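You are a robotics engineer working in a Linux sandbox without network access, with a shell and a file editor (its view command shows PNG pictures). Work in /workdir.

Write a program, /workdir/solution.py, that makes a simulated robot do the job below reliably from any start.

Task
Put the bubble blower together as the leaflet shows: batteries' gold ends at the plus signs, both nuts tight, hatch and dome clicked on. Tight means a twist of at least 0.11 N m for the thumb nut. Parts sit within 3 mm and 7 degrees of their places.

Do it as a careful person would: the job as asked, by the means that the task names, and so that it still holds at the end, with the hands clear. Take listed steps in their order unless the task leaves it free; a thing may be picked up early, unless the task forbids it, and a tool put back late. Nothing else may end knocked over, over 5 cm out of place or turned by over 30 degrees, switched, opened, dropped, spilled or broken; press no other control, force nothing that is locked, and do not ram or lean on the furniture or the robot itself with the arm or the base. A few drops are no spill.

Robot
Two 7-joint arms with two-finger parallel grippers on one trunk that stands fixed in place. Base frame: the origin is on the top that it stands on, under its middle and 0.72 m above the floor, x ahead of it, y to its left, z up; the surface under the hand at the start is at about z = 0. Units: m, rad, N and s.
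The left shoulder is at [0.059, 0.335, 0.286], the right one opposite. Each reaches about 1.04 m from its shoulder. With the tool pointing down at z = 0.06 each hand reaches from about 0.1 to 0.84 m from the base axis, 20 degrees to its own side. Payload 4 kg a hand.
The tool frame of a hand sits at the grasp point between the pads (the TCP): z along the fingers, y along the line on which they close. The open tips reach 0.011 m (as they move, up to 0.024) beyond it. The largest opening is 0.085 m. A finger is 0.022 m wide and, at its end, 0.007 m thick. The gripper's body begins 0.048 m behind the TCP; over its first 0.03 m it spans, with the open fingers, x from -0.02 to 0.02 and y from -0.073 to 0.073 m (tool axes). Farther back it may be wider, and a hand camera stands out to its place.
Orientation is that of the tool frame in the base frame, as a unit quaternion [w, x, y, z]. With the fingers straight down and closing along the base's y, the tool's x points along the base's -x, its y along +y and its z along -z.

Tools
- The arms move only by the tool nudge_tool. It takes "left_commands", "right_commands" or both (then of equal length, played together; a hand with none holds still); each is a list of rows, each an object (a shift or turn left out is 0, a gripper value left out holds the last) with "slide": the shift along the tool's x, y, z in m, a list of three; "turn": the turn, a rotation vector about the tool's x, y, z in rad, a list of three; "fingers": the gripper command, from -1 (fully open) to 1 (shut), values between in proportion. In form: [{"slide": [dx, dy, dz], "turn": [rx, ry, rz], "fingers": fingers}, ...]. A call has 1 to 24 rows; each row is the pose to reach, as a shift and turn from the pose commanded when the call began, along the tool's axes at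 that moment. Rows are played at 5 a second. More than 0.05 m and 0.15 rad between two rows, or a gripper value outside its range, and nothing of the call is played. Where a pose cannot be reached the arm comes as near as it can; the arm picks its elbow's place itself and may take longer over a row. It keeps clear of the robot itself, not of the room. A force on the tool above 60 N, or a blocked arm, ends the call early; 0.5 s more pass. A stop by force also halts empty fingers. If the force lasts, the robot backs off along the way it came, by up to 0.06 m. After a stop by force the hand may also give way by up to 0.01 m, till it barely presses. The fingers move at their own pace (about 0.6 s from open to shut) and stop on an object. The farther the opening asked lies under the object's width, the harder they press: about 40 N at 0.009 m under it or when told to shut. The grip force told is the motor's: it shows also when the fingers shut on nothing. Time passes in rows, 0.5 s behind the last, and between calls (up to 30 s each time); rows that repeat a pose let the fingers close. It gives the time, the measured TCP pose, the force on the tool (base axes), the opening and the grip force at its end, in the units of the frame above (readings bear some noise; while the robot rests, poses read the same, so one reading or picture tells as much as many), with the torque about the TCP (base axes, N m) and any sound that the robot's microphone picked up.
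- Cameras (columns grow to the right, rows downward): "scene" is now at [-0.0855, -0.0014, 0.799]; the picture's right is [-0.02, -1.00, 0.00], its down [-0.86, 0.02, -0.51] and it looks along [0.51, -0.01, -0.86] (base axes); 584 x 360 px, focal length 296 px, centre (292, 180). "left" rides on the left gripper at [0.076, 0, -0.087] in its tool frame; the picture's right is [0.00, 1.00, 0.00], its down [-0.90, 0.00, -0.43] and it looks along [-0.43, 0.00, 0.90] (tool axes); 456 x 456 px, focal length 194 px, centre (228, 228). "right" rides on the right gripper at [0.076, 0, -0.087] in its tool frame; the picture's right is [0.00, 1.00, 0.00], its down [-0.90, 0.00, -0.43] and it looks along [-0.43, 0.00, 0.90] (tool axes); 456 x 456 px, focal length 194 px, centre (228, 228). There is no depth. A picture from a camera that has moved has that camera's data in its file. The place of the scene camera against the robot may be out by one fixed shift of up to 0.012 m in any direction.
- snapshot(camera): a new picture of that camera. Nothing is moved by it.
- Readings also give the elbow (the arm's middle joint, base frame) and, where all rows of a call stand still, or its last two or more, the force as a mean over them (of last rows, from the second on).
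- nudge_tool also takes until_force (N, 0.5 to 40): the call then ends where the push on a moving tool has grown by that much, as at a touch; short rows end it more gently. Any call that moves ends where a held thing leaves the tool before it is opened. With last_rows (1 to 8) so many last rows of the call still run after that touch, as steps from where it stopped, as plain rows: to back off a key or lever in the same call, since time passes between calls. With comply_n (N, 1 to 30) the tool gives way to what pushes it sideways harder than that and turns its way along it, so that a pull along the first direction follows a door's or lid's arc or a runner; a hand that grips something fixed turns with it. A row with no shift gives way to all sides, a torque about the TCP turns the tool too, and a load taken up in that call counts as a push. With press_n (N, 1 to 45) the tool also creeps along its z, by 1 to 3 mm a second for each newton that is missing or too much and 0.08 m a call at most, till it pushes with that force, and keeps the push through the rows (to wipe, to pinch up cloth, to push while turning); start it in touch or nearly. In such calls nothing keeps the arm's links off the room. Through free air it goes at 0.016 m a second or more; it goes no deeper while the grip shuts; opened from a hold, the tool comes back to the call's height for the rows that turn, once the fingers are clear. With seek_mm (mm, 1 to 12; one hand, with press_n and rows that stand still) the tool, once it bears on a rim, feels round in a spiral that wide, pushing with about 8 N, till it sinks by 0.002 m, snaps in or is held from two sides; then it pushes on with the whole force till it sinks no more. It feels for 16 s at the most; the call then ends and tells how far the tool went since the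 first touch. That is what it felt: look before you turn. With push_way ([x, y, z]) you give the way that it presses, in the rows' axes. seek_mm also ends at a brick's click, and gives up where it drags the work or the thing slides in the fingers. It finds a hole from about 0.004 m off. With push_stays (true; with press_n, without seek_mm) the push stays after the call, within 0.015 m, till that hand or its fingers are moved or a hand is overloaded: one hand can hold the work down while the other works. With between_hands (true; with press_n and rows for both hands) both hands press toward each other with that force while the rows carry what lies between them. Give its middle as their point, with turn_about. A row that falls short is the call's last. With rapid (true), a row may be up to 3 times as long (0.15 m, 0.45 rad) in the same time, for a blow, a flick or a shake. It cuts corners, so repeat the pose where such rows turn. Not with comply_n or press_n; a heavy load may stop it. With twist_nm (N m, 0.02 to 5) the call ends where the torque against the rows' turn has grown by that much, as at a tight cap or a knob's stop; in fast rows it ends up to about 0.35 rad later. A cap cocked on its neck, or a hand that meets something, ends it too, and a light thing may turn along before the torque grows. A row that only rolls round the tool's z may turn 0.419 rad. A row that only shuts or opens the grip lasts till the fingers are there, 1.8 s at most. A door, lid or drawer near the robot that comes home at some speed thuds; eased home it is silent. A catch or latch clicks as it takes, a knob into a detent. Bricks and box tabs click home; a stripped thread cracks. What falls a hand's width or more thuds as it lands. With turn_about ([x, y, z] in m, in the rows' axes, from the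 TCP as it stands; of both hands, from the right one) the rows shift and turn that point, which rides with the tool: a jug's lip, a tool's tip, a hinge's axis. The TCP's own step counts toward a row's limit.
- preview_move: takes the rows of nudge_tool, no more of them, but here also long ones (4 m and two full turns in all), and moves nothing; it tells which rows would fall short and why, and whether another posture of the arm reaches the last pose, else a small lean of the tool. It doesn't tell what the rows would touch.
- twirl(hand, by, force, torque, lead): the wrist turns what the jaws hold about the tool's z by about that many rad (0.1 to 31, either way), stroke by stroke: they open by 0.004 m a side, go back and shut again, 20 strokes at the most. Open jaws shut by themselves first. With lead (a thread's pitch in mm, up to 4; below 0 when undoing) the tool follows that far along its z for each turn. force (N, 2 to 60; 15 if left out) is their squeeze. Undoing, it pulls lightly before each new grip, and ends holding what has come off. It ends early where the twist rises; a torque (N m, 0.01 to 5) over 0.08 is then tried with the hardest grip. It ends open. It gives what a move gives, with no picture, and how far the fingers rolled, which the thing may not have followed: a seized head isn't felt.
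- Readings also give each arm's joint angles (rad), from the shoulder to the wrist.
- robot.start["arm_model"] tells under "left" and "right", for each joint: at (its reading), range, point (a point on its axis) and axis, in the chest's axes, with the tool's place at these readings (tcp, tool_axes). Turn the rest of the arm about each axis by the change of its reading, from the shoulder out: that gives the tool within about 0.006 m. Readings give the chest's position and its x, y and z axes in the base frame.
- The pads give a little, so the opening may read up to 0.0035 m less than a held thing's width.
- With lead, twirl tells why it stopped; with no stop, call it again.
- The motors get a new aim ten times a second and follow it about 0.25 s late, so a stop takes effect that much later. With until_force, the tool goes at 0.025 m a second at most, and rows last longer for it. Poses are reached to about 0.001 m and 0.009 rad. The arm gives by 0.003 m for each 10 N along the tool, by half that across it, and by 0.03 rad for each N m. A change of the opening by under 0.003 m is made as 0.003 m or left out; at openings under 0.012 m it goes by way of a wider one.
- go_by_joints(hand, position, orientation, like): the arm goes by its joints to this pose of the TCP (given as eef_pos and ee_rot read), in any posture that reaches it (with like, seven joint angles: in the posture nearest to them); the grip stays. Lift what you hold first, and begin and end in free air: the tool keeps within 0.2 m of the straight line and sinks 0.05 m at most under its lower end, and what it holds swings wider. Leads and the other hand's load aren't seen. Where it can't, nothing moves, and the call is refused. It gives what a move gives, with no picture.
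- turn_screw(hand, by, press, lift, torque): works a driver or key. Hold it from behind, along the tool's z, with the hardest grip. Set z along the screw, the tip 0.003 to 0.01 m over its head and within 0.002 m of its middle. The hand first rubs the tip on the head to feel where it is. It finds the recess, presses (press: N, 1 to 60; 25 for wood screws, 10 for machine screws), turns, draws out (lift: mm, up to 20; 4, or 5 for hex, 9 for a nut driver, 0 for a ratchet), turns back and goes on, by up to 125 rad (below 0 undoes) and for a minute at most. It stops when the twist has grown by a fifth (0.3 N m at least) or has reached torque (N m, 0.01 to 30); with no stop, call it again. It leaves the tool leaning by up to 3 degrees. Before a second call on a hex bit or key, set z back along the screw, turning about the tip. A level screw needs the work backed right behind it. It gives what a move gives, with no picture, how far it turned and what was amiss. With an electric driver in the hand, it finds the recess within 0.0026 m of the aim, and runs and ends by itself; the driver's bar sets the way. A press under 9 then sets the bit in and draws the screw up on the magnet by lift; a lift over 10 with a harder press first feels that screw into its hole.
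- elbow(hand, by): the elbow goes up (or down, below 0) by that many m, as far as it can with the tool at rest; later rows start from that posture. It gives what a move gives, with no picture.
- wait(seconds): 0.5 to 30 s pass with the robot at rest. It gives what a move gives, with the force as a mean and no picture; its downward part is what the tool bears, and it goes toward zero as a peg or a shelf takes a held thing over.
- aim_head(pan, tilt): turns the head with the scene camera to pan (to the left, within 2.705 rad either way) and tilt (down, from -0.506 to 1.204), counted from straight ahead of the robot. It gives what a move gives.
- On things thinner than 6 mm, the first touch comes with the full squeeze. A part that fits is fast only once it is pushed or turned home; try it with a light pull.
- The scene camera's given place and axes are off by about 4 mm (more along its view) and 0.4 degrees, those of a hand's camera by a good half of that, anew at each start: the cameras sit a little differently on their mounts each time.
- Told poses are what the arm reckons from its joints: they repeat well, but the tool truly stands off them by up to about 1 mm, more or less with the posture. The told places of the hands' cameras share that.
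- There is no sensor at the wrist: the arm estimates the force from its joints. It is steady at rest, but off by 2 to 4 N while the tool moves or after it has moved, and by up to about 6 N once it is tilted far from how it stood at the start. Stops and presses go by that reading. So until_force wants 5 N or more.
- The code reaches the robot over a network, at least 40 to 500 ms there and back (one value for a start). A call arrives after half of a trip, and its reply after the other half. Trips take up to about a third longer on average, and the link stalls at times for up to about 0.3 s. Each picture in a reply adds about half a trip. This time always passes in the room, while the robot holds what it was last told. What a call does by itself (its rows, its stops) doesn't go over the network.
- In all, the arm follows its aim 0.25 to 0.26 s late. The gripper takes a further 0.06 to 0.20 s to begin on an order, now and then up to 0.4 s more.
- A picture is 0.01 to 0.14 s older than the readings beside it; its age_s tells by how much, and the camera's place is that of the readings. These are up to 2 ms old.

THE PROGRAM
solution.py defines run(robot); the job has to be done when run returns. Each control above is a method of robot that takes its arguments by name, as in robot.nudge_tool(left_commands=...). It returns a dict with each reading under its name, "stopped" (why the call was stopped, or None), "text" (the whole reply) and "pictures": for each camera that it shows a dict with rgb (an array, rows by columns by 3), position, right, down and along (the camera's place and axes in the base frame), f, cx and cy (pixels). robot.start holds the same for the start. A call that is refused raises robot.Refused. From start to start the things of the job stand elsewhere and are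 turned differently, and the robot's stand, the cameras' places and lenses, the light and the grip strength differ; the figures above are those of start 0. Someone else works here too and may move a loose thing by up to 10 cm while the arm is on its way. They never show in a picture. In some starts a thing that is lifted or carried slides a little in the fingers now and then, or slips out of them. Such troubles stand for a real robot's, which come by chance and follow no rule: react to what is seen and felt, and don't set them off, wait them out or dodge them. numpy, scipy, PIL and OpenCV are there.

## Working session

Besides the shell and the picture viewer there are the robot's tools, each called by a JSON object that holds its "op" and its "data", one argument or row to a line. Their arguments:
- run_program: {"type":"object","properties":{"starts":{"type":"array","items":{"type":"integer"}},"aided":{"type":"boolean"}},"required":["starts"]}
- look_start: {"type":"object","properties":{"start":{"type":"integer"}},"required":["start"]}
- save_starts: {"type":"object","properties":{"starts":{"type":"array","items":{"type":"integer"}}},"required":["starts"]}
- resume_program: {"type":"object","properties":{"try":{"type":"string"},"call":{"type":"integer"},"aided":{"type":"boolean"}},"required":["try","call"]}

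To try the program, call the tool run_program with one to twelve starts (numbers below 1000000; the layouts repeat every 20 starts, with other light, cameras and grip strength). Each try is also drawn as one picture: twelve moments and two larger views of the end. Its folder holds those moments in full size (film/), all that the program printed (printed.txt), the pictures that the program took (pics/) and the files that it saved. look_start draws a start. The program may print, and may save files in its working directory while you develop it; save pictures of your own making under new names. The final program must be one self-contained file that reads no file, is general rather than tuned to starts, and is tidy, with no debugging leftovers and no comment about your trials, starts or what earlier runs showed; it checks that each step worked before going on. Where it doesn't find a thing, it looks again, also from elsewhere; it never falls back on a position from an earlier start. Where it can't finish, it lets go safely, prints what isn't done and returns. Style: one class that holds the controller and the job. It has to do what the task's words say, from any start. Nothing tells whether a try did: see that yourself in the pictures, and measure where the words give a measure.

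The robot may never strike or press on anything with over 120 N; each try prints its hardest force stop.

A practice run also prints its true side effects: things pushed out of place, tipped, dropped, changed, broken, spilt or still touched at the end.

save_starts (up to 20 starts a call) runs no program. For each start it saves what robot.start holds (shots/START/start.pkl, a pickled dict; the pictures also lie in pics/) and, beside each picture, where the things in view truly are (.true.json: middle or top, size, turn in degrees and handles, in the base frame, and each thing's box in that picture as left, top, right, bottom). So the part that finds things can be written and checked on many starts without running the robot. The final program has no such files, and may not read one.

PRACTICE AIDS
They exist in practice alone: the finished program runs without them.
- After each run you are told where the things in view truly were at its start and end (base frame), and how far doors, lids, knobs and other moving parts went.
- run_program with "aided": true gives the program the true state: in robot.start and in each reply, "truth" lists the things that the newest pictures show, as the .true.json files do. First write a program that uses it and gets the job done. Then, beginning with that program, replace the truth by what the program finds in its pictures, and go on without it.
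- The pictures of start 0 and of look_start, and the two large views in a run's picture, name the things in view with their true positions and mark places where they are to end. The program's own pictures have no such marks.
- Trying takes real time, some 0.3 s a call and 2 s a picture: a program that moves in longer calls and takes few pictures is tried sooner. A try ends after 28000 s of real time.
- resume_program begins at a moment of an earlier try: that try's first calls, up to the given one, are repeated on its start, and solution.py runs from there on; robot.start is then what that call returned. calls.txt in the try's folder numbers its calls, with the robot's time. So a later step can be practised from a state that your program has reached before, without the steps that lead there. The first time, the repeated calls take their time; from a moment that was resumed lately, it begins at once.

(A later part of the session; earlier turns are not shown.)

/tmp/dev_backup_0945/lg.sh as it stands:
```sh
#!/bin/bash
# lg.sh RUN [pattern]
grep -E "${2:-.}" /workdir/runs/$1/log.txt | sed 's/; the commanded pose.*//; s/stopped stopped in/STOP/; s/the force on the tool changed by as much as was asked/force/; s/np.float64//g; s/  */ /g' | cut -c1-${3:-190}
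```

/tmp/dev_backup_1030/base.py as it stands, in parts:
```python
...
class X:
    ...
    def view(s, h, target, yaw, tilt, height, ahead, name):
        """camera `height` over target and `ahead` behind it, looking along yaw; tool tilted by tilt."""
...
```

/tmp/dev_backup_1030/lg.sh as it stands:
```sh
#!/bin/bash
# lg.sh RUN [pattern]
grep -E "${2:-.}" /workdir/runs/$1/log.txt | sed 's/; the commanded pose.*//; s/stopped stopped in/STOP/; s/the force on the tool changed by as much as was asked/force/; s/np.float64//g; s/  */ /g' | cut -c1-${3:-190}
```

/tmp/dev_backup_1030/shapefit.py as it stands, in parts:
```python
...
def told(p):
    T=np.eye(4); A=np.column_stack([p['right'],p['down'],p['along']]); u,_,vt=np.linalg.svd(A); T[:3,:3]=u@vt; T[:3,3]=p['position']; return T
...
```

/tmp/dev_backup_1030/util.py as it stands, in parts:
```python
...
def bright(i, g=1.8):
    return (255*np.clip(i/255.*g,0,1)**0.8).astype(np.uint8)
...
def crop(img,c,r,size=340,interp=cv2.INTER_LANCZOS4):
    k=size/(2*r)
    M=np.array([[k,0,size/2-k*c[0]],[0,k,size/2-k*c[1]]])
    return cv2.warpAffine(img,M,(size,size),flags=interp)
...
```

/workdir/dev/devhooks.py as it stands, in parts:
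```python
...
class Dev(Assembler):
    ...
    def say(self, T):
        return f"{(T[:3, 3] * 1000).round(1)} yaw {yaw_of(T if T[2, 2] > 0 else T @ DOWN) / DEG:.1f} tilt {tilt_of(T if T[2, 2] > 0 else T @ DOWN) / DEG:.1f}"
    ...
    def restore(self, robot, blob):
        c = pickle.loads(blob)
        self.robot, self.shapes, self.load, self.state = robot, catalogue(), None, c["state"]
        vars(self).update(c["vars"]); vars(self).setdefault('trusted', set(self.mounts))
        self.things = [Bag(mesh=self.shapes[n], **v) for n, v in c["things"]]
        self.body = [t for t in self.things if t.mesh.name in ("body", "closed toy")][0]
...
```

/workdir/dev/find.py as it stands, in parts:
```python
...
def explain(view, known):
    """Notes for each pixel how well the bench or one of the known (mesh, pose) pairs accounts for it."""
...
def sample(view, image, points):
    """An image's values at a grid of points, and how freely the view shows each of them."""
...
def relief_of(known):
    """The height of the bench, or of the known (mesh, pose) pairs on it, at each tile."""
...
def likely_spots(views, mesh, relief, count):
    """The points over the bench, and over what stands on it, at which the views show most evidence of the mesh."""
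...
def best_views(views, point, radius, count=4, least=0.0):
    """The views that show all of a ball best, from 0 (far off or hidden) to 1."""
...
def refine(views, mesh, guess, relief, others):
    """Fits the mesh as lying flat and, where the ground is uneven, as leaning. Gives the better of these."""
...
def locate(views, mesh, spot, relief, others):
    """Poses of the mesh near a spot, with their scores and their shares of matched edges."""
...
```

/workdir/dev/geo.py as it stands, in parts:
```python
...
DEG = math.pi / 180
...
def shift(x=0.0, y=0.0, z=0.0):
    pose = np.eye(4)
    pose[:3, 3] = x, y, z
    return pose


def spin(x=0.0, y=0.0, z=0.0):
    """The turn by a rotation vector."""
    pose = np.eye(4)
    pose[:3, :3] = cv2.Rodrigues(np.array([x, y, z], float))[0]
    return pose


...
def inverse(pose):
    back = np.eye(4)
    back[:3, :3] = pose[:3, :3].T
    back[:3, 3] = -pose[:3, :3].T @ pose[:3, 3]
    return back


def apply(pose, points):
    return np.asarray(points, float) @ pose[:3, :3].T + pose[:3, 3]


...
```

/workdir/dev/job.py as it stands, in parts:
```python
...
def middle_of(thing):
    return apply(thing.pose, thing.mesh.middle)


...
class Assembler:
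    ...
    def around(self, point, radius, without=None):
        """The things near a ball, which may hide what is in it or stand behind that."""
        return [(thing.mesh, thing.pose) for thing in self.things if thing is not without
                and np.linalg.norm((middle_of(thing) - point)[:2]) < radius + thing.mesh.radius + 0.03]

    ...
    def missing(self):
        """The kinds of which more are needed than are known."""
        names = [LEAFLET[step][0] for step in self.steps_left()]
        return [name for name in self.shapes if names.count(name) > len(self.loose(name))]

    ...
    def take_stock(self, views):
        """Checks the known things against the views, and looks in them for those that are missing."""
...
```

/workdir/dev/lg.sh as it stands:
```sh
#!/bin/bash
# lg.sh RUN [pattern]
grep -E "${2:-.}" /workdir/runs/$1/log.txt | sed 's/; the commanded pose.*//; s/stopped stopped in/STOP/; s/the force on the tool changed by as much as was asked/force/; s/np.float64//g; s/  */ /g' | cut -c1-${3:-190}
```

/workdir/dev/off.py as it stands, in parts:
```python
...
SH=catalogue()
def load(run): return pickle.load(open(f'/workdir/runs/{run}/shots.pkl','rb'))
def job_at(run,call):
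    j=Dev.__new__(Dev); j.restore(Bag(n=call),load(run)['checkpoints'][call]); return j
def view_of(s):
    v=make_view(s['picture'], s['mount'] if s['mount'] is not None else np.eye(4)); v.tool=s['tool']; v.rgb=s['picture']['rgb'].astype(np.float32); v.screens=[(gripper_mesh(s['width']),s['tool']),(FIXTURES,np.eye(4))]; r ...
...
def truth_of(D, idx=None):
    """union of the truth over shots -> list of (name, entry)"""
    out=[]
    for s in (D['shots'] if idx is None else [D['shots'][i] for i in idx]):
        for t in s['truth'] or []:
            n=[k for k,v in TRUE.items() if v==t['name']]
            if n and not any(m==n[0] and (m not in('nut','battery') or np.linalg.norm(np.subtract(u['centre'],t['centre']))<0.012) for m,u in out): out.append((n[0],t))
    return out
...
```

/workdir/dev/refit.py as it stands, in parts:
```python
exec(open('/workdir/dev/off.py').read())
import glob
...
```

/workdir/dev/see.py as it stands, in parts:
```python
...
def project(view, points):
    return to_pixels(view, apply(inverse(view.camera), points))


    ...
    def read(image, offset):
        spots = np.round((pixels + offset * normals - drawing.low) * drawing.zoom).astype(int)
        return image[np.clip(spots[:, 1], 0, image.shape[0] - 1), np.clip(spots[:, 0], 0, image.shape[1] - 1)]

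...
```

```bash
cd /workdir; cat > /tmp/e.py <<'E'
exec(open('/workdir/dev/off.py').read())
D=load('045_start416')
P=np.array([0.088,0.027,0.019]); T=[]
for k,s in enumerate(D['shots'][:108]):
    v=view_of(s); loc=apply(inverse(v.camera),P); p=project(v,P[None])[0]
    if loc[2]>0 and 0<p[0]<456 and 0<p[1]<400 and np.linalg.norm(loc)<0.45:
        im=crop(bright(np.clip(v.rgb,0,255),1.3),p,50,260).copy(); cv2.putText(im,f"#{k} c{s['call']} d{np.linalg.norm(loc):.2f}",(3,14),0,0.5,(255,0,0),2); T.append(im)
print(len(T)); T=T[:24]
while len(T)%6: T.append(T[0]*0)
cv2.imwrite('/tmp/o.png',np.vstack([np.hstack(T[i:i+6]) for i in range(0,len(T),6)])[...,::-1])
E
python /tmp/e.py; dev/lg.sh 045_start416 "found|CHECKP" 150 | head -30; sed -n 1,136p dev/find.py
```

```text
23
[28|23] found cover #4/4 [775.9 46.3 6. ] yaw 179.8 tilt 0.0 0.8 4681 [] None err [-5.6 0.3 -0.2] true tilt 0 yaw 180.0
[48|31] found hatch #8/2 [163.3 -42.6 6. ] yaw -90.0 tilt 0.0 0.8 780 [(684, 179), (675, 179)] None err [-1.7 -0.6 -0.2] true tilt 0 yaw -90.0
[48|31] found fan #7/2 [215. 188.9 0.1] yaw 60.4 tilt 0.0 0.72 365 [(189, 179), (166, 180)] None err [-2. -0.1 -0.4] true tilt 0 yaw 37.0
[48|31] found tank #6/2 [389.6 65.5 6. ] yaw -87.1 tilt 0.0 0.81 307 [(291, 1), (230, 180)] None err [-1.4 -0.5 -0.8] true tilt 0 yaw -87.0
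[48|31] found nozzle #8/2 [210.5 -55.4 6. ] yaw 8.7 tilt 1.3 0.79 262 [(221, 90), (210, 90)] None err [-1.9 -0.3 -0.2] true tilt 0 yaw 9.0
[48|31] found dome #9/3 [ 574.8 -151.6 6.1] yaw 60.6 tilt 0.0 0.68 218 [(166, 180), (163, 180)] None None
[48|31] found large gear #7/3 [318.6 202.2 0.1] yaw -55.4 tilt 0.0 0.79 211 [(87, 134), (75, 135)] None err [-1.4 -0.8 -0.4] true tilt 0 yaw -115.0
[48|31] found nut #6/3 [ 384.4 -118. 6.1] yaw -60.5 tilt 0.0 0.79 182 [(172, 0), (160, 180)] None err [-1.6 0. -0.6] true tilt 0 yaw 59.0
[48|31] found switch #8/2 [123.4 141.8 6. ] yaw -6.4 tilt 0.0 0.8 181 [(164, 180), (161, 179)] None err [-1.6 -0.2 -0.9] true tilt 0 yaw -7.0
[48|31] found small gear #9/2 [317.5 36.5 6.1] yaw 109.1 tilt 0.0 0.75 137 [(67, 115), (65, 118)] None err [-1.5 -0.5 -0.4] true tilt 0 yaw 20.0
[48|31] found pump #8/2 [205.4 19.7 6. ] yaw 88.8 tilt 0.0 0.8 136 [(100, 90), (100, 90)] None err [-1.6 -0.3 -0.7] true tilt 0 yaw -91.0
[48|31] found battery #0/4 [753.7 -86.2 5.9] yaw 179.9 tilt 0.0 0.78 134 [(53, 0), (51, 0)] None err [-1.3 -0.2 -0.1] true tilt 9 yaw -180.0
[48|31] found nut #8/1 [ 225.2 -156.3 6.1] yaw -92.9 tilt 0.0 0.77 131 [(116, 0), (113, 180)] None err [-1.8 -0.3 -0.6] true tilt 0 yaw -94.0
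[48|31] found battery #4/4 [838.7 -86.4 5.9] yaw 179.6 tilt 0.0 0.79 114 [(49, 0), (49, 0)] None err [-1.3 -0.4 -0.1] true tilt 9 yaw -180.0
[48|31] found speaker #8/2 [183.2 82.9 6. ] yaw 44.8 tilt 0.0 0.79 139 [(75, 180), (75, 180)] None err [-1.8 -0.1 -0.6] true tilt 0 yaw -23.0
[48|31] found motor #6/3 [382.6 -55.8 6. ] yaw 53.2 tilt 0.0 0.75 120 [(92, 90), (75, 90)] None err [-1.8 -0.3 -0.4] true tilt 0 yaw 53.0
[48|31] CHECKPOINT 0 switch cpu 42
[107|49] CHECKPOINT 1 speaker cpu 43
[136|67] CHECKPOINT 2 motor cpu 44
[161|85] CHECKPOINT 3 nozzle cpu 45
[196|105] CHECKPOINT 4 tank cpu 46
[230|126] CHECKPOINT 5 pump cpu 47
[256|144] CHECKPOINT 6 trigger cpu 48
[308|174] found trigger #67/1 [766.9 -37.3 31.2] yaw 115.6 tilt 59.3 0.6 58 [(10, 59), (9, 58)] None err [696.9 -70.6 25.6] true tilt 0 yaw 9.0
[308|174] CHECKPOINT 6 trigger cpu 59
[315|176] CHECKPOINT 6 trigger cpu 60
[377|211] found trigger #None/0 [841.3 -49.9 41. ] yaw -79.9 tilt 43.9 0.71 28 [(23, 42), (22, 45)] None err [742.5 -88.6 4.9] true tilt 0 yaw 9.0
[377|211] CHECKPOINT 6 trigger cpu 75
[409|223] CHECKPOINT 6 trigger cpu 79
[441|246] found trigger #103/2 [87.1 45.3 37.9] yaw -128.6 tilt 45.7 0.6 27 [(40, 113), (2, 149)] None err [-5.6 20.3 -3.9] true tilt 0 yaw 9.0


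# ---------------------------------------------------------------- finding things in pictures

MAT_TOP = 0.006
MAT = np.array([[0.07, -0.205], [0.97, 0.145]])
BENCH = np.array([[0.0, -0.27], [1.02, 0.39]])
STAND = np.array([(-205, 0), (-350, 268), (-402, 0)])
FIXTURES = build([prism(STAND, 308, 732, WHITE, frame([(0, 1, 0), (0, 0, 1), (1, 0, 0)], (0, 0, 0))),
                  post(56, 0, 700, WHITE), *[post(62, 0, 300, WHITE, 59, y) for y in (-335, 335)]])
CELL, TILE = 1.5 * MM, 3 * MM
BEARINGS = 8
FACE_WORTH = 0.12
EDGE_TOLL = 0.45


def inside(box, points, margin=0.0):
    return ((points[..., :2] > box[0] + margin) & (points[..., :2] < box[1] - margin)).all(-1)


def widen(mask, pixels):
    return cv2.dilate(mask.astype(np.float32), np.ones((2 * pixels + 1,) * 2))


def is_grey(paint):
    return np.ptp(paint) < 10


def likeness(view, paint, pixels=...):
    """How well the pixels fit a paint, from 0 to 1."""
    tone, tints = OPPONENT @ paint, view.tints[pixels]
    tint = complex(*tone[1:]) / float(tone[0] + 21)
    if is_grey(paint):
        misfit = (np.abs(tints) / 0.16) ** 2 + (np.log(view.light[pixels] / float(tone[0] + 10)) / 0.5) ** 2
    else:
        error = tints / tint - 1
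        misfit = (error.real / 0.33) ** 2 + (error.imag / (0.06 + 0.035 / abs(tint))) ** 2
    return np.exp(-misfit ** 2 / 4).astype(np.float32)


def measure(view):
    """Adds to a view each pixel's tint and brightness against the mat, and how well it passes for the bare bench."""
    if hasattr(view, "bench"):
        return
    tones = view.tones
    floor = cast(view, np.stack(np.meshgrid(*map(np.arange, view.size)), -1), 0.0)
    view.clear = 1 - widen(render(view, view.screens, 1, True).numbers >= 0, 4)
    bare = inside(BENCH, floor, 0.03) & (np.hypot(tones[..., 1], tones[..., 2]) < 0.1 * tones[..., 0]) & (view.clear > 0)
    level = np.median((tones[..., 0] / np.where(inside(MAT, floor), 1, 1.87))[bare]) if bare.sum() > 500 else 70
    tones = tones * np.float32(100 / level)
    view.light = tones[..., 0] + 10
    view.tints = (tones[..., 1] + 1j * tones[..., 2]) / (tones[..., 0] + 21)
    around = cv2.medianBlur(np.clip(view.light / 1.5, 1, 255).astype(np.uint8), 61) * np.float32(1.5)
    contrast = np.log(view.light / around)
    contrast[(contrast > 0) & ~inside(MAT, floor, 4 * MM)] = 0
    misfit = (np.abs(view.tints) / 0.16) ** 2 + (contrast / np.where(contrast > 0, 0.2, 0.5)) ** 2
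    view.bench = np.exp(-misfit ** 2 / 4).astype(np.float32)


def explain(view, known):
    """Notes for each pixel how well the bench or one of the known (mesh, pose) pairs accounts for it."""
    measure(view)
    view.plain, view.covered = view.bench, np.zeros_like(view.bench)
    if known:
        drawing = render(view, known, 1, True)
        palette, shades = np.unique(drawing.paints, axis=0, return_inverse=True)
        shades = np.where(drawing.numbers < 0, -1, shades.ravel()[drawing.numbers])
        view.plain, view.covered = view.bench * widen(shades < 0, 2), widen(shades >= 0, 4)
        for shade in np.unique(shades[shades >= 0]):
            view.plain = np.maximum(view.plain, likeness(view, palette[shade]) * widen(shades == shade, 3))
    view.plain = np.minimum(1, np.maximum(view.plain, likeness(view, BLUE) * view.covered))


def sample(view, image, points):
    """An image's values at a grid of points, and how freely the view shows each of them."""
    local = apply(inverse(view.camera), points)
    pixels = to_pixels(view, local)
    shown = (local[..., 2] > 0.04) & ((pixels > 1) & (pixels < view.size - 2)).all(-1)
    pixels = np.clip(pixels, 0, view.size)
    return look_up(image, pixels), look_up(view.clear, pixels) * shown * np.minimum(1, 0.25 / np.abs(local[..., 2])) ** 2


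def chart(views, images, grid):
    """The mean of the views' images at a grid of points."""
    values, weights = np.moveaxis([sample(view, image, grid) for view, image in zip(views, images)], 1, 0)
    return (values * weights).sum(0) / (weights.sum(0) + 0.15)


def level_grid(height):
    """Points over the whole bench, a tile apart."""
    x, y = np.meshgrid(*(np.arange(low, high, TILE) for low, high in BENCH.T))
    return np.stack([x, y, np.full_like(x, height)], -1)


def relief_of(known):
    """The height of the bench, or of the known (mesh, pose) pairs on it, at each tile."""
    grid = level_grid(0.0)
    view = Bag(camera=frame(np.diag([1, -1, -1]), (*grid[-1, 0, :2], 50.0)), f=50.0 / TILE, centre=np.zeros(2),
               size=np.array(grid.shape[1::-1]))
    nearness = render(view, [*known, (FIXTURES, np.eye(4))], 1, True).nearness[::-1]
    return np.maximum(50.0 - 1 / np.maximum(nearness, 0.01), MAT_TOP * inside(MAT, grid)).astype(np.float32)


def height_at(relief, points):
    column, row = np.clip(np.rint((points[..., :2] - BENCH[0]) / TILE), 0, np.array(relief.shape[::-1]) - 1).astype(int).T
    return relief[row, column]


def disc(radius):
    return cv2.getStructuringElement(cv2.MORPH_ELLIPSE, (2 * round(radius / TILE) + 1,) * 2)


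def evidence(view, mesh):
    """Pixels that have the mesh's main paint and are not accounted for; for a grey mesh also corners on the bench."""
    paint = mesh.paints[0]
    if not is_grey(paint):
        return likeness(view, paint) * (1 - view.plain)
    greyness = np.exp(-(np.abs(view.tints) / 0.16) ** 4 / 4).astype(np.float32)
    corners = cv2.cornerMinEigenVal(np.log(view.light), 7) * (1 - view.covered) * (1 - widen(1 - greyness, 5))
    own = np.max([likeness(view, paint) for paint in mesh.palette], 0)
    return np.maximum(own * (1 - view.plain), 0.6 * corners / (corners + 0.001))


def likely_spots(views, mesh, relief, count):
    """The points over the bench, and over what stands on it, at which the views show most evidence of the mesh."""
    images, ceiling = [evidence(view, mesh) for view in views], cv2.dilate(relief, disc(0.6 * mesh.radius))
    grids = np.array([level_grid(height) for height in np.arange(13, 70, 12) * MM])
    charts = np.array([cv2.GaussianBlur(chart(views, images, grid) ** 2, (0, 0), 0.45 * mesh.radius / TILE) for grid in grids])
    charts *= (grids[..., 2] < np.minimum(ceiling, 0.06) + 14 * MM) & (grids[..., 2] > cv2.erode(relief, disc(9 * MM)))
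    spots, least = [], max(0.003, 0.1 * charts.max())
    while len(spots) < count and charts.max() > least:
        spots.append(grids[np.unravel_index(charts.argmax(), charts.shape)])
        charts[np.linalg.norm((grids - spots[-1])[..., :2], axis=-1) < mesh.radius + 12 * MM] = 0
    return spots
```

View /tmp/o.png

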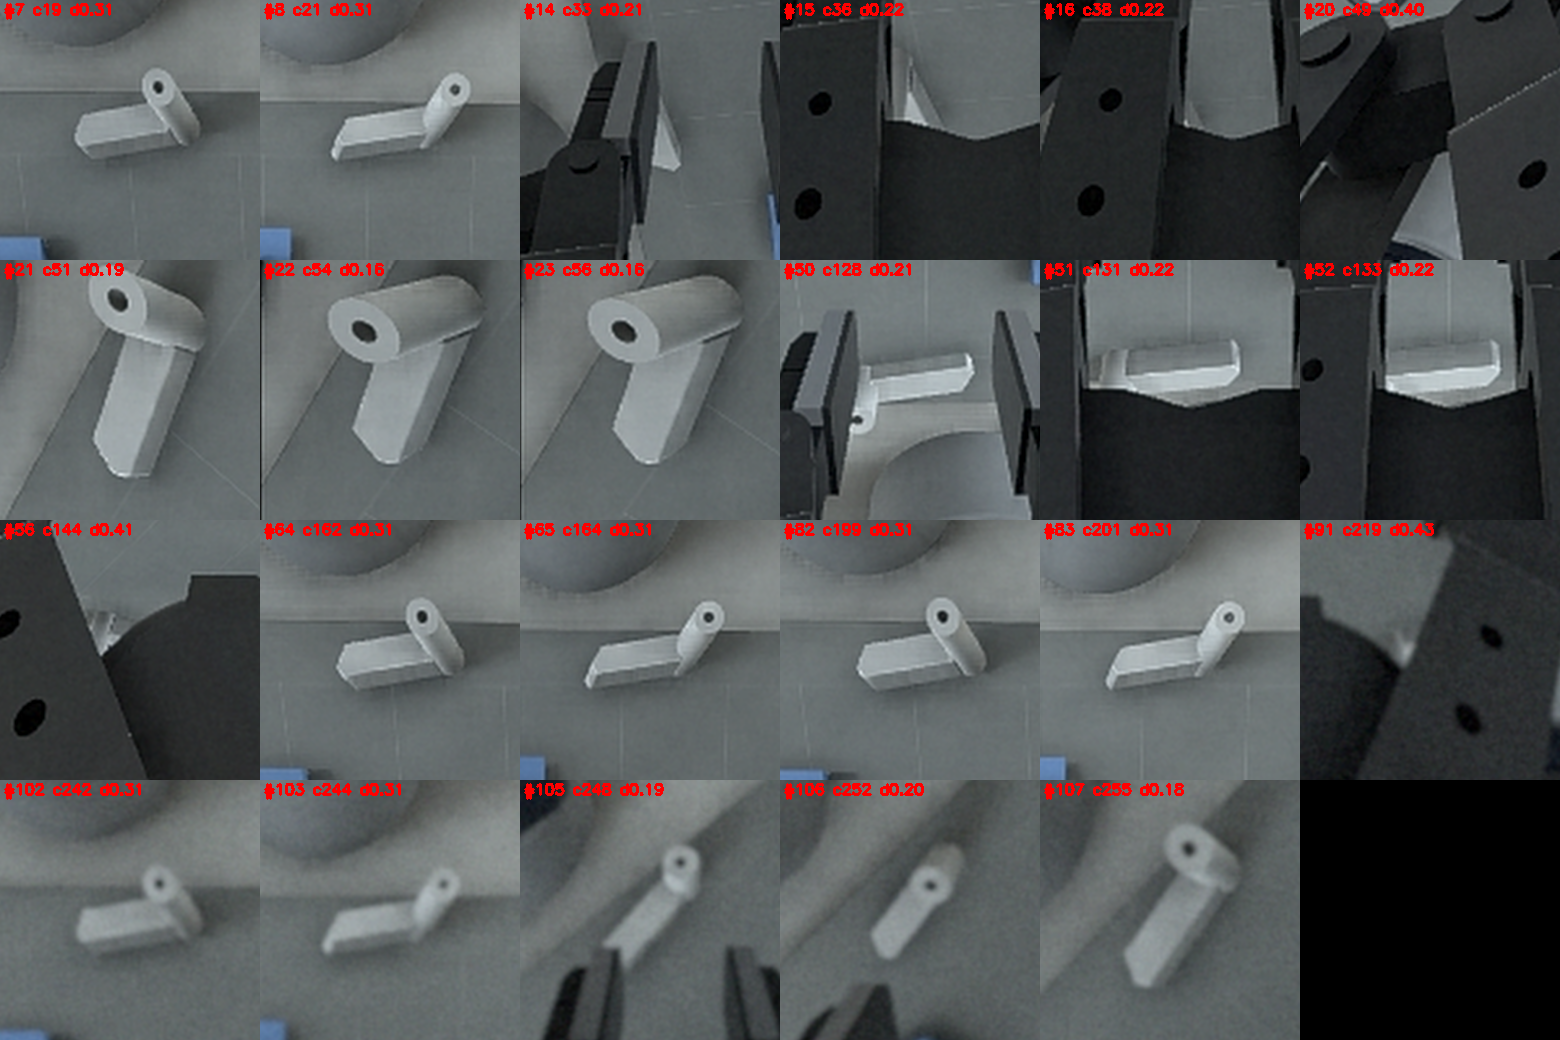

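```bash
cd /workdir; sed -n 150,172p dev/find.py; sed -n 198,290p dev/find.py; cat > /tmp/h.py <<'E'
exec(open('/workdir/dev/off.py').read())
D=load('045_start416'); mesh=SH['trigger']
for call,idx in ((31,range(10)),(144,range(57,67)),(176,range(75,85))):
    j=job_at('045_start416',call)
    views=[view_of(D['shots'][i]) for i in idx]
    for v in views: v.camera=v.told@j.mounts['right']
    known=[(t.mesh,t.pose) for t in j.things]; relief=relief_of(known)
    for v in views: explain(v,known)
    for spot in likely_spots(views,mesh,relief,5):
        F=locate(views,mesh,spot,relief,j.around(spot,mesh.radius))
        print(call,spot.round(3),[(j.say(f.pose),round(f.score),round(f.share,2)) for f in sorted(F,key=lambda f:-f.score)[:2]])
    true=shift(0.085,0.046,0.006)@spin(z=9*DEG)
    bv=best_views(views,apply(true,mesh.middle),mesh.radius); f=refine(bv,mesh,true,relief,[]); print('  true',len(bv),j.say(f.pose),f.score,f.share)
E
python /tmp/h.py
```

```text
def face_marks(view, mesh, pose, others=(), zoom=1):
    """Points all over the mesh's visible faces (its own frame), and the place of each one's paint in its palette."""
    drawing = render(view, [(mesh, pose), *others, *view.screens], zoom)
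    rows, columns = np.nonzero((drawing.numbers >= 0) & (drawing.numbers < len(mesh.faces)))
    rays = np.column_stack([(np.column_stack([columns, rows]) / zoom + drawing.low - view.centre) / view.f, np.ones(len(rows))])
    points = apply(inverse(pose) @ view.camera, rays / drawing.nearness[rows, columns, None])
    return points, mesh.shades.ravel()[drawing.numbers[rows, columns]]


def aspects_of(mesh, count=70):
    """Marks on the edges and faces that the mesh shows from each of many sides, with the mm or mm2 each stands for."""
    if not mesh.aspects:
        sides, found = sphere(110), []
        for side in sides:
            view = Bag(camera=frame(facing(-side), mesh.middle + 0.3 * side), f=300.0, size=np.array([120, 120]),
                       centre=np.array([60.0, 60.0]), screens=[])
            marks, (points, shades) = edge_marks(view, mesh, np.eye(4)), face_marks(view, mesh, np.eye(4))
            on_edges = np.searchsorted(np.cumsum(marks.worth), (np.arange(count) + 0.5) / count * marks.worth.sum())
            on_faces = ((np.arange(count) * 0.618034) % 1 * len(points)).astype(int)
            found.append((np.vstack([marks.points[on_edges], points[on_faces]]) - mesh.middle, marks.ways[on_edges],
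                          shades[on_faces], np.repeat([2 * marks.worth.sum(), FACE_WORTH * len(points)], count) / count))
        points, ways, shades, weights = map(np.array, zip(*found))
        mesh.aspects = Bag(sides=sides, points=points, ways=ways, shades=shades, weights=weights)
def features(view, mesh, spot, axes, half):
    """Maps round a spot, square to the line of sight: edges by bearing, then what each of the mesh's paints gains."""
    cells = np.arange(-half, half + 1) * CELL
    grid = spot + cells[None, :, None] * axes[0] + cells[:, None, None] * axes[1]
    tones, shown = sample(view, view.tones, grid)
    slopes = [cv2.Sobel(tones, cv2.CV_32F, *way) / (4 * (tones[..., :1] + 15)) for way in ((1, 0), (0, 1))]
    bearings = ring(1, 2 * BEARINGS)[:BEARINGS]
    sizes = np.array([np.linalg.norm(slopes[1] * x - slopes[0] * y, axis=2) for x, y in bearings])
    sizes *= (sizes / (sizes.max(0) + 1e-6)) ** 4
    maps = [size ** 2 / (size ** 2 + 0.12 ** 2) - EDGE_TOLL for size in sizes]
    maps += [sample(view, likeness(view, paint) - view.plain, grid)[0] for paint in mesh.palette]
    return np.array([cv2.GaussianBlur(layer, (0, 0), 0.6) for layer in maps]) * (shown > 0)


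def search(views, mesh, spot, ceiling, count=6):
    """The best distinct poses of the mesh near a spot, with its foot between the table and a ceiling."""
    aspects, turns = aspects_of(mesh), attitudes(mesh)
    reach, size = math.ceil((0.4 * mesh.radius + 5 * MM) / CELL), math.ceil(mesh.radius / CELL)
    across = np.arange(2 - reach, reach - 1) * CELL
    offsets = np.array(list(itertools.product(across, across, np.arange(-9, 10, 3) * MM)))
    tables = []
    for view in views:
        axes = facing(unit(spot - view.camera[:3, 3]))
        maps = features(view, mesh, spot, axes, size + reach)
        windows = np.lib.stride_tricks.sliding_window_view(maps, (2 * reach + 1,) * 2, (1, 2))
        seen = axes @ turns
        side = (-seen[:, 2] @ aspects.sides.T).argmax(1)
        flat = seen[:, :2].transpose(0, 2, 1)
        cells, ways = np.rint(aspects.points[side] @ flat / CELL).astype(int) + size, aspects.ways[side] @ flat
        bearings = np.rint(np.arctan2(ways[..., 1], ways[..., 0]) / math.pi * BEARINGS).astype(int) % BEARINGS
        index = np.ravel_multi_index((np.hstack([bearings, BEARINGS + aspects.shades[side]]), cells[..., 1], cells[..., 0]),
                                     windows.shape[:3], "clip")
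        marks = sparse.csr_matrix((aspects.weights[side].ravel().astype(np.float32), index.ravel(),
                                   np.arange(len(turns) + 1) * index.shape[1]), (len(turns), np.prod(windows.shape[:3])))
        moved = np.clip(np.rint(offsets @ axes[:2].T / CELL).astype(int) + reach, 0, 2 * reach)
        table = np.hstack([marks @ windows[..., row, :].reshape(marks.shape[1], -1) for row in range(2 * reach + 1)])
        tables.append((table, moved[:, 1] * (2 * reach + 1) + moved[:, 0]))
    best = np.argsort(-sum(table.max(1) for table, _ in tables))[:500]
    scores = sum(table[best][:, moved] for table, moved in tables)
    feet = spot[2] + offsets[:, 2] + (turns[best, 2] @ (mesh.corners - mesh.middle).T).min(1)[:, None]
    scores[(feet < -2.5 * MM) | (feet > ceiling + 2.5 * MM)] = -np.inf
    poses, clouds = [], []
    for k in np.argsort(-scores.max(1))[:120]:
        pose = frame(turns[best[k]].T, spot + offsets[scores[k].argmax()]) @ shift(*-mesh.middle)
        if len(poses) < count and all(differ(mesh, pose, other) > 25 * DEG for other in poses):
            poses.append(pose)
    return poses


def differ(mesh, one, other):
    """The angle between two poses of a mesh, apart from turns that leave its look the same."""
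    change = inverse(righted(mesh, one)) @ righted(mesh, other)
    return max(tilt_of(change), abs(wrap(yaw_of(change), 2 * math.pi / mesh.looks)) if mesh.looks else 0)


def paint_likeness(view, mesh, pose, others):
    """How well each pixel that the mesh would fill at a pose has the paint due there, and those rows and columns."""
    points, shades = face_marks(view, mesh, pose, others)
    column, row = np.clip(np.rint(project(view, apply(pose, points))), 0, view.size - 1).astype(int).T
    likes = np.array([likeness(view, paint, (row, column)) for paint in mesh.palette])
    return likes[shades, np.arange(len(shades))], (row, column)


def judge(views, mesh, pose, others):
    """How much of the views the mesh accounts for at a pose: mm of edges and mm2 of faces, less those it gets wrong."""
    score, total = 0.0, 0.02
    for view in views:
        marks = edge_marks(view, mesh, pose, others)
        if len(marks.worth) > 8:
            scale = np.linalg.norm(apply(pose, mesh.middle) - view.camera[:3, 3]) / view.f / MM
            trust = soft_match(edge_peaks(view, marks, pose, 2), np.zeros(len(marks.worth)), 0.7)[1]
            likes, pixels = paint_likeness(view, mesh, pose, others)
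            gain = (likes - view.plain[pixels]).sum()
            score += (2 * scale * (trust - EDGE_TOLL * marks.worth).sum() + FACE_WORTH * scale ** 2 * gain) / scale
            total += 1 / scale
    return score / total


def paint_share(views, mesh, pose, others):
    """How many pixels the mesh would fill in the views at a pose, and how well they have its paints."""
    likes = [paint_likeness(view, mesh, pose, others)[0] for view in views]
    count = sum(map(len, likes))
    return count, sum(map(np.sum, likes)) / (count + 1)


def best_views(views, point, radius, count=4, least=0.0):
    """The views that show all of a ball best, from 0 (far off or hidden) to 1."""
    for view in views:
        measure(view)
    probes = point + np.column_stack([ring(radius, 8), np.zeros(8)])
    shown = np.array([sample(view, view.clear, probes[None])[1].min() for view in views])
    return [views[k] for k in np.argsort(-shown)[:count] if shown[k] > max(least, 0.3 * shown.max())]

31 [0.087 0.024 0.013] []
31 [ 0.831 -0.072  0.013] [('[820.7 -71.5   5.9] yaw 93.5 tilt 0.5', -29, 0.39), ('[845.7 -79.3  43.9] yaw -110.4 tilt 31.5', -64, 0.28)]
31 [ 0.753 -0.072  0.013] [('[735.5 -84.4  18.9] yaw 90.8 tilt 0.1', -46, 0.47), ('[770.2 -79.5  12.9] yaw -91.5 tilt 89.8', -53, 0.38)]
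31 [0.072 0.063 0.013] [('[86.2 40.2  8.2] yaw -132.5 tilt 13.2', 44, 0.54), ('[86.  46.3 38.6] yaw -130.4 tilt 46.2', 36, 0.64)]
31 [ 0.222 -0.033  0.013] [('[239.5 -65.6  37.8] yaw -174.9 tilt 89.8', -123, 0.35), ('[199.  -61.2  39.6] yaw 178.2 tilt 89.9', -123, 0.32)]
  true 0 [85.  46.   6.1] yaw 9.0 tilt 0.1 0.0 0.0
144 [0.087 0.021 0.013] []
144 [ 0.834 -0.072  0.013] [('[822.2 -72.3   5.4] yaw 92.7 tilt 0.4', -24, 0.38), ('[849.4 -74.3   5. ] yaw -89.4 tilt 0.4', -37, 0.34)]
144 [ 0.753 -0.072  0.013] [('[737.1 -84.3  18.6] yaw 90.4 tilt 0.2', -43, 0.48), ('[736.  -84.3  18.8] yaw 90.5 tilt 0.1', -45, 0.48)]
144 [0.072 0.06  0.013] []
144 [0.948 0.144 0.013] [('[948.4 152.4  11. ] yaw -90.6 tilt 89.6', 7, 0.46), ('[918.4 144.5  25. ] yaw 90.4 tilt 24.7', 2, 0.43)]
  true 0 [85.  46.   6.1] yaw 9.0 tilt 0.1 0.0 0.0
176 [0.087 0.021 0.013] []
176 [ 0.831 -0.072  0.013] [('[820.3 -70.6   6.1] yaw 89.2 tilt 0.7', -24, 0.39), ('[849.1 -83.2  21. ] yaw -98.5 tilt 52.6', -81, 0.39)]
176 [ 0.753 -0.072  0.013] [('[737.3 -84.4  18.5] yaw 90.6 tilt 0.2', -49, 0.44), ('[735.7 -84.4  18.7] yaw 90.7 tilt 0.1', -53, 0.46)]
176 [0.072 0.06  0.013] []
176 [0.945 0.144 0.013] [('[947.9 152.2  11.2] yaw -91.2 tilt 89.8', 7, 0.46), ('[907.8 152.   11.8] yaw 92.6 tilt 89.9', 2, 0.42)]
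  true 0 [85.  46.   6.1] yaw 9.0 tilt 0.1 0.0 0.0
```

```bash
cd /workdir; python - <<'E'
def sub(f,a,b):
    s=open(f).read(); assert s.count(a)==1,(f,a,s.count(a)); open(f,'w').write(s.replace(a,b))
sub('dev/find.py',"""    shown = np.array([sample(view, view.clear, probes[None])[1].min() for view in views])
""","""    shares = [sample(view, view.clear, probes[None])[1] for view in views]
    shown = np.array([0.9 * share.min() + 0.1 * share.mean() for share in shares])
""")
sub('dev/find.py','''"""The views that show all of a ball best, from 0 (far off or hidden) to 1."""''','''"""The views that show a ball best, from 0 (far off or hidden) to 1. One that hides a part of it counts little."""''')
E
python /tmp/h.py | cut -c1-200; ls -d runs/*/shots.pkl | wc -l; ls -d runs/*/shots.pkl | sed 's/runs.//; s/.shots.pkl//' | tr '\n' ' '; df -h /workdir | tail -1
```

```text
31 [0.087 0.024 0.013] [('[83.2 46.6  5.5] yaw 9.1 tilt 0.4', 174, 0.81), ('[81.5 45.7  5.1] yaw 12.1 tilt 0.3', 146, 0.63)]
31 [ 0.831 -0.072  0.013] [('[820.7 -71.5   5.9] yaw 93.5 tilt 0.5', -29, 0.39), ('[845.7 -79.3  43.9] yaw -110.4 tilt 31.5', -64, 0.28)]
31 [ 0.753 -0.072  0.013] [('[735.5 -84.4  18.9] yaw 90.8 tilt 0.1', -46, 0.47), ('[770.2 -79.5  12.9] yaw -91.5 tilt 89.8', -53, 0.38)]
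31 [0.072 0.063 0.013] [('[86.2 40.2  8.2] yaw -132.5 tilt 13.2', 44, 0.54), ('[86.  46.3 38.6] yaw -130.4 tilt 46.2', 36, 0.64)]
31 [ 0.222 -0.033  0.013] [('[239.5 -65.6  37.8] yaw -174.9 tilt 89.8', -123, 0.35), ('[199.  -61.2  39.6] yaw 178.2 tilt 89.9', -123, 0.32)]
  true 2 [83.2 46.6  5.5] yaw 9.0 tilt 0.3 176.0561239845019 0.8113424599779014
144 [0.087 0.021 0.013] [('[83.1 46.3  5.6] yaw 9.3 tilt 0.5', 174, 0.81), ('[82.5 46.   5.6] yaw 10.6 tilt 0.5', 169, 0.73)]
144 [ 0.834 -0.072  0.013] [('[822.2 -72.3   5.4] yaw 92.7 tilt 0.4', -24, 0.38), ('[849.4 -74.3   5. ] yaw -89.4 tilt 0.4', -37, 0.34)]
144 [ 0.753 -0.072  0.013] [('[737.1 -84.3  18.6] yaw 90.4 tilt 0.2', -43, 0.48), ('[736.  -84.3  18.8] yaw 90.5 tilt 0.1', -45, 0.48)]
144 [0.072 0.06  0.013] [('[91.6 22.8 18.1] yaw -150.8 tilt 45.2', -9, 0.44), ('[71.3 31.8 30. ] yaw -135.7 tilt 59.3', -16, 0.38)]
144 [0.948 0.144 0.013] [('[948.4 152.4  11. ] yaw -90.6 tilt 89.6', 7, 0.46), ('[918.4 144.5  25. ] yaw 90.4 tilt 24.7', 2, 0.43)]
  true 2 [83.2 46.3  5.7] yaw 9.2 tilt 0.4 172.01172653328558 0.8148870154635062
176 [0.087 0.021 0.013] [('[83.2 46.6  5.9] yaw 9.9 tilt 0.3', 178, 0.74), ('[83.4 46.6  5.7] yaw 9.3 tilt 0.4', 177, 0.81)]
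176 [ 0.831 -0.072  0.013] [('[820.3 -70.6   6.1] yaw 89.2 tilt 0.7', -24, 0.39), ('[849.1 -83.2  21. ] yaw -98.5 tilt 52.6', -81, 0.39)]
176 [ 0.753 -0.072  0.013] [('[737.3 -84.4  18.5] yaw 90.6 tilt 0.2', -49, 0.44), ('[735.7 -84.4  18.7] yaw 90.7 tilt 0.1', -53, 0.46)]
176 [0.072 0.06  0.013] [('[72.1 31.9 30.6] yaw -135.6 tilt 58.5', -13, 0.39), ('[98.  30.2 36.7] yaw -149.3 tilt 78.9', -27, 0.43)]
176 [0.945 0.144 0.013] [('[947.9 152.2  11.2] yaw -91.2 tilt 89.8', 7, 0.46), ('[907.8 152.   11.8] yaw 92.6 tilt 89.9', 2, 0.42)]
  true 2 [83.5 46.6  5.7] yaw 9.2 tilt 0.3 177.382146377843 0.8118741560871311
82
003_start1 004_start0 005_start0 006_start16 008_start0 008_start1 008_start2 009_start20 009_start21 009_start25 009_start28 011_start20 011_start21 011_start28 014_start20 015_start20 016_start20 017_start20 018_start20 019_start20 020_start20 021_start20 022_start20 023_start100 023_start101 023_start104 023_start107 023_start109 023_start111 023_start112 023_start114 023_start118 023_start119 024_start101 025_start104 025_start107 025_start109 025_start111 026_start201 026_start203 026_start207 026_start214 026_start218 026_start219 027_start214 028_start214 029_start214 030_start214 031_start214 032_start214 033_start214 034_start220 034_start225 034_start226 034_start232 034_start235 034_start236 034_start237 036_start320 036_start321 036_start322 036_start323 036_start325 036_start326 036_start327 036_start329 037_start321 038_start326 039_start329 040_start323 041_start320 042_start325 043_start327 044_start325 045_start403 045_start405 045_start408 045_start410 045_start411 045_start412 045_start416 045_start419 /dev/vda        252G  8.6G   73G  11% /
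```

```bash
cd /workdir; cat > /tmp/reg.py <<'E'
exec(open('/workdir/dev/off.py').read())
Dev.restore.__globals__['catalogue']=lambda:SH
LOG=open('/dev/null','w')
for run in sys.argv[1:]:
    D=load(run); call=min(D['checkpoints']); j=Dev.__new__(Dev); j.restore(Bag(n=call),D['checkpoints'][call])
    views=[view_of(s) for s in D['shots'][:10]]
    for k,v in enumerate(views): v.camera=v.told@j.mounts['right']; v.n=k
    j.shots=D['shots']; j.fits=[]
    old=[t for t in j.things]; j.things=[t for t in j.things if t.mesh.name in('body','cover')]
    t0=time.process_time(); j.take_stock(views)
    T=truth_of(D,range(14)); bad=[]
    for t in j.things:
        c=[np.linalg.norm(middle_of(t)-u['centre']) for n,u in T if n==t.mesh.name and t.mesh.name not in ('body','cover')]
        c+=[np.linalg.norm(middle_of(t)-middle_of(o)) for o in old if o.mesh is t.mesh] if not c else []
        if min(c,default=1)>0.006: bad.append((t.mesh.name,round(min(c,default=1),3),j.say(t.pose)))
    print(run,'old',len(old),'new',len(j.things),'missing',j.missing(),'bad',bad,'low',[(t.mesh.name,round(t.score)) for t in j.things if getattr(t,'score',99)<70],round(time.process_time()-t0),flush=True)
E
export OMP_NUM_THREADS=1 OPENBLAS_NUM_THREADS=1
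(python /tmp/reg.py $(ls -d runs/045_* runs/036_* | sed 's/runs.//') > /tmp/reg1.txt 2>&1 &) ; (python /tmp/reg.py $(ls -d runs/034_*/shots.pkl runs/026_*/shots.pkl | sed 's/runs.//; s/.shots.pkl//') > /tmp/reg2.txt 2>&1 &)
for a in "419 100 200" "405 480 530" "403 195 225" "419 1000 1050" "411 290 345"; do set -- $a; echo "--- $a"; dev/lg.sh 045_start$1 . 170 | awk -F'[[|]' -v a=$2 -v b=$3 '$2>=a && $2<=b' | grep -v "offset\|confirm\|elbow\|CHECKP\|body body\|body closed"; done
```

```text
--- 419 100 200
[101|56] held speaker #23/1 [254.3 194. -0.2] yaw -14.8 tilt 0.4 0.81
[101|56] width 0.0242 0.024 30.2 in hand [ 0.5 0.1 -0. ] yaw -0.3 tilt 0.4
[105|59] load speaker #24/1 [497.7 191.7 62.1] yaw -44.9 tilt 0.3 0.83 0.02
[108|61] load speaker #25/1 [518.3 170.4 19.9] yaw -44.8 tilt 0.2 0.65 0.06
[109|62] insert [0. 0.] tool [ 0.14 -0.33 -1.09] [-1.3, -1.8, 1.2]
[112|64] placed speaker False [([-95.9, 28.5, 25.0], 147, 0)]
[117|68] verified speaker 1 [([-96.1, 27.6, 15.0], 147, 0)]
[117|68] == motor ('right', 3.3, 'direct', 0.014, '[357.6 -53.2 37.8] yaw -102.2 tilt 0.0')
[120|70] look motor #28/1 [358. -54.5 5.5] yaw 78.2 tilt 0.3 0.79
[123|73] near motor #29/2 [357.9 -54.5 5.4] yaw 78.2 tilt 0.3 0.77
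[124|75] held motor #30/1 [357.9 -54.5 5.3] yaw 78.1 tilt 0.3 0.77
[124|75] width 0.0199 0.02 29.9 in hand [ 0.5 -0.1 0.1] yaw -0.0 tilt 0.3
[130|78] load motor #31/1 [556.4 178. 61.3] yaw -74.3 tilt 1.0 0.61 2.33
[130|78] LOAD SHIFTED
[130|78] spot [438.1 38.1 38. ] yaw -120.0 tilt 0.0 -> [437.8 37.6 6. ] yaw 60.0 tilt 0.0
[148|91] found motor #35/4 [439.1 37.2 6. ] yaw 60.6 tilt 0.0 0.72 133 [(92, 89), (84, 89)] None err [-0.9 0.7 -0.4] true tilt 0 yaw 60.0
[148|91] == motor ('right', 3.1, 'direct', 0.014, '[439.6 38.1 37.8] yaw -119.4 tilt 0.0')
[153|93] look motor #36/1 [439. 36.8 5.3] yaw 60.6 tilt 0.3 0.77
[156|96] near motor #37/2 [438.9 36.8 5.4] yaw 60.5 tilt 0.5 0.77
[158|98] held motor #38/1 [439.2 36.5 5.4] yaw 60.8 tilt 0.4 0.76
[158|98] width 0.0199 0.02 29.5 in hand [0.1 0.2 1.4] yaw -0.4 tilt 0.6
[163|101] load motor #39/1 [558.1 178.9 61.6] yaw -74.7 tilt 0.4 0.67 2.18
[163|101] LOAD SHIFTED
[163|101] spot [438.4 38.7 39.4] yaw -120.0 tilt 0.0 -> [437.9 37.6 6. ] yaw 60.4 tilt 0.0
[180|114] found motor #43/4 [437.3 37.9 6. ] yaw 60.0 tilt 0.0 0.74 133 [(94, 88), (91, 89)] None err [-1.5 0.3 -0.4] true tilt 0 yaw 60.0
[180|114] == motor ('right', 3.1, 'direct', 0.014, '[437.8 38.8 37.8] yaw -120.0 tilt 0.0')
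[185|116] look motor #44/1 [437.4 37.5 5.1] yaw 60.2 tilt 0.1 0.78
[188|119] near motor #45/2 [437.2 37.5 5.2] yaw 60.0 tilt 0.2 0.74
[189|121] held motor #46/1 [437.8 37.1 5.1] yaw 60.7 tilt 0.1 0.73
[189|121] width 0.0199 0.02 29.1 in hand [-0.3 0.1 0.2] yaw -0.3 tilt 0.3
[195|124] load motor #47/1 [556.8 179.7 62.8] yaw -74.2 tilt 0.1 0.72 0.42
[197|126] load motor #48/1 [564.4 149.4 23.9] yaw -75.0 tilt 0.2 0.66 0.03
[199|127] insert [0. 0.] tool [ 0.25 0.15 -0.25] [-0.7, -2.3, 0.4]
--- 405 480 530
[486|337] look cover #123/1 [782.4 63.5 4.6] yaw -68.1 tilt 0.2 0.75
[489|340] near cover #124/2 [782.4 63.5 4.9] yaw -68.2 tilt 0.2 0.72
[491|342] held cover #125/1 [782.5 63.9 5. ] yaw -68.2 tilt 0.2 0.7
[491|342] width 0.036 0.036000000000000004 30.1 in hand [ 0.2 -0.4 0.5] yaw 0.1 tilt 0.2
[502|346] load cover #126/1 [515.8 -93.7 92.6] yaw -179.3 tilt 0.4 0.66 0.17
[504|348] load cover #127/1 [514.4 47. 57.1] yaw -179.4 tilt 0.2 0.68 0.38
[507|349] STOP row 9 (left hand): force
[507|349] insert [0. 0.] tool [ -4.81 1.19 -11.42] [1.0, 0.6, 2.8]
[509|351] load cover #128/1 [514.3 45.9 56.5] yaw -179.3 tilt 0.8 0.66 2.58
[509|351] LOAD SHIFTED
[509|351] spot [721.3 -99.5 55.2] yaw -59.2 tilt 24.0 -> [685.1 -80.9 6. ] yaw -149.3 tilt 0.0
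[526|359] no route []
[529|363] found cover #131/3 [686.3 -81.6 5.3] yaw -148.9 tilt 1.0 0.71 4532 [] None err [-1.1 0.4 -1.8] true tilt 1 yaw -149.0
--- 403 195 225
[197|124] placed tank False [([52.2, -19.7, 30.0], -180, 0)]
[197|125] no route []
[200|127] verified tank 4 [([52.2, -19.7, 18.0], -180, 0)]
[200|127] == pump ('right', 2.4, 'direct', 0.014, '[200. 187.9 36.5] yaw 165.3 tilt 0.0')
[202|129] look pump #50/1 [200.1 188.1 -0.3] yaw 165.0 tilt 0.6 0.75
[207|132] near pump #51/2 [200. 188. -1.1] yaw 165.1 tilt 0.7 0.77
[208|134] held pump #52/1 [199.9 187.6 -1.1] yaw 164.2 tilt 0.7 0.68
[208|134] width 0.016 0.016 38.1 in hand [-0. -0.3 0.4] yaw 1.2 tilt 0.2
[214|137] load pump #53/1 [516.5 188.7 59.9] yaw 96.4 tilt 0.3 0.74 1.45
[214|137] LOAD SHIFTED
[214|137] spot [619.8 99.9 42.9] yaw 97.0 tilt 0.0 -> [620. 100. 6.] yaw 95.8 tilt 0.0
[223|142] no route []
--- 419 1000 1050
[1017|519] found hatch #189/4 [ 154.2 -135.4 6. ] yaw 64.9 tilt 0.0 0.8 566 [(517, 179), (517, 179)] None err [ 1.2 -0.4 -0.2] true tilt 0 yaw -115.0
[1017|519] == hatch ('left', 1.9, 'direct', 0.014, '[ 154.2 -135.4 39. ] yaw -25.1 tilt 0.0')
[1022|521] look hatch #190/1 [ 154.3 -135.2 6.7] yaw 64.8 tilt 0.0 0.83
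[1025|524] near hatch #191/2 [ 154.2 -135.1 6.7] yaw 65.0 tilt 0.5 0.78
[1026|526] held hatch #192/1 [ 154.2 -135.1 6.7] yaw 65.6 tilt 0.5 0.75
[1026|526] width 0.0121 0.012 29.3 in hand [-0. 0.4 -0.2] yaw -0.8 tilt 0.5
[1032|529] load hatch #193/1 [480.6 147.1 61.5] yaw 102.2 tilt 0.5 0.71 0.6
[1034|531] load hatch #194/1 [451.2 142.8 47.5] yaw 102.7 tilt 0.5 0.76 0.11
[1036|532] insert [0. 0.] tool [-0.09 -0.08 -0.52] [-0.9, 2.2, 0.4]
[1039|533] SOUND nudge_tool heard snap
[1039|533] STOP row 12 (left hand): force
[1039|533] click snap stopped in row 12 (left hand): force
[1040|534] eased [450.7 141.6 70.4] yaw 13.2 tilt 0.3 [-0.4, 3.5, 0.1]
[1042|536] placed hatch True []
[1044|538] trigger trigger #195/1 [527. 115.4 11.3] yaw -75.2 tilt 1.0 0.78 [ 0.0004 -0.0341 0.0083] [([-38.9, 0.5, 17.0], 2, 3)]
--- 411 290 345
[293|183] load trigger #70/1 [533. 57.9 60.3] yaw 102.6 tilt 0.3 0.76 0.5
[295|185] load trigger #71/1 [539.8 88.8 34.7] yaw 103.9 tilt 0.2 0.75 0.17
[298|186] insert [0. 0.] tool [ 0.51 -0.33 -1.14] [-0.8, 2.0, 3.0]
[300|188] placed trigger False [([-38.6, 2.2, 42.0], 1, 1)]
[303|191] verified trigger 6 [([-38.8, 1.2, 17.0], -1, 3)]
[303|191] == fan ('left', 2.2, 'direct', 0.014, '[402.1 156.2 31.1] yaw -154.7 tilt 0.0')
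[307|193] look fan #74/1 [398.5 156.8 0.7] yaw -111.2 tilt 0.4 0.62
[310|196] near fan #75/2 [398.4 156.7 1.2] yaw -111.2 tilt 0.6 0.52
[312|198] held fan #76/1 [397.8 156.7 1.2] yaw -109.0 tilt 0.6 0.39
[312|198] width 0.0386 0.032 33.4 in hand [-1.3 -0.3 -0.2] yaw -2.2 tilt 0.3
[323|209] found fan #80/4 [397.8 158.9 3. ] yaw 91.4 tilt 10.4 0.66 297 [(116, 179), (112, 179)] None err [-1.2 0.4 -0.6] true tilt 10 yaw -89.0
[323|209] == fan ('left', 4.9, 'PINCH to 0', 0.014, '[397.8 163.9 33.4] yaw -88.6 tilt 0.1')
[329|211] look fan #81/1 [397.8 158.9 3.4] yaw 91.4 tilt 10.6 0.76
[332|214] near fan #82/2 [397.9 158.9 3.3] yaw 91.5 tilt 10.6 0.72
[335|216] held fan #83/1 [398.2 158.7 3.2] yaw 91.0 tilt 10.3 0.67
[335|216] width 0.0328 0.032 32.9 in hand [0.1 0.1 0.5] yaw 0.7 tilt 0.6
[335|216] spot [419.9 74.5 37.6] yaw -88.3 tilt 9.0 -> [420. 75. 6.1] yaw 91.0 tilt 0.0
```

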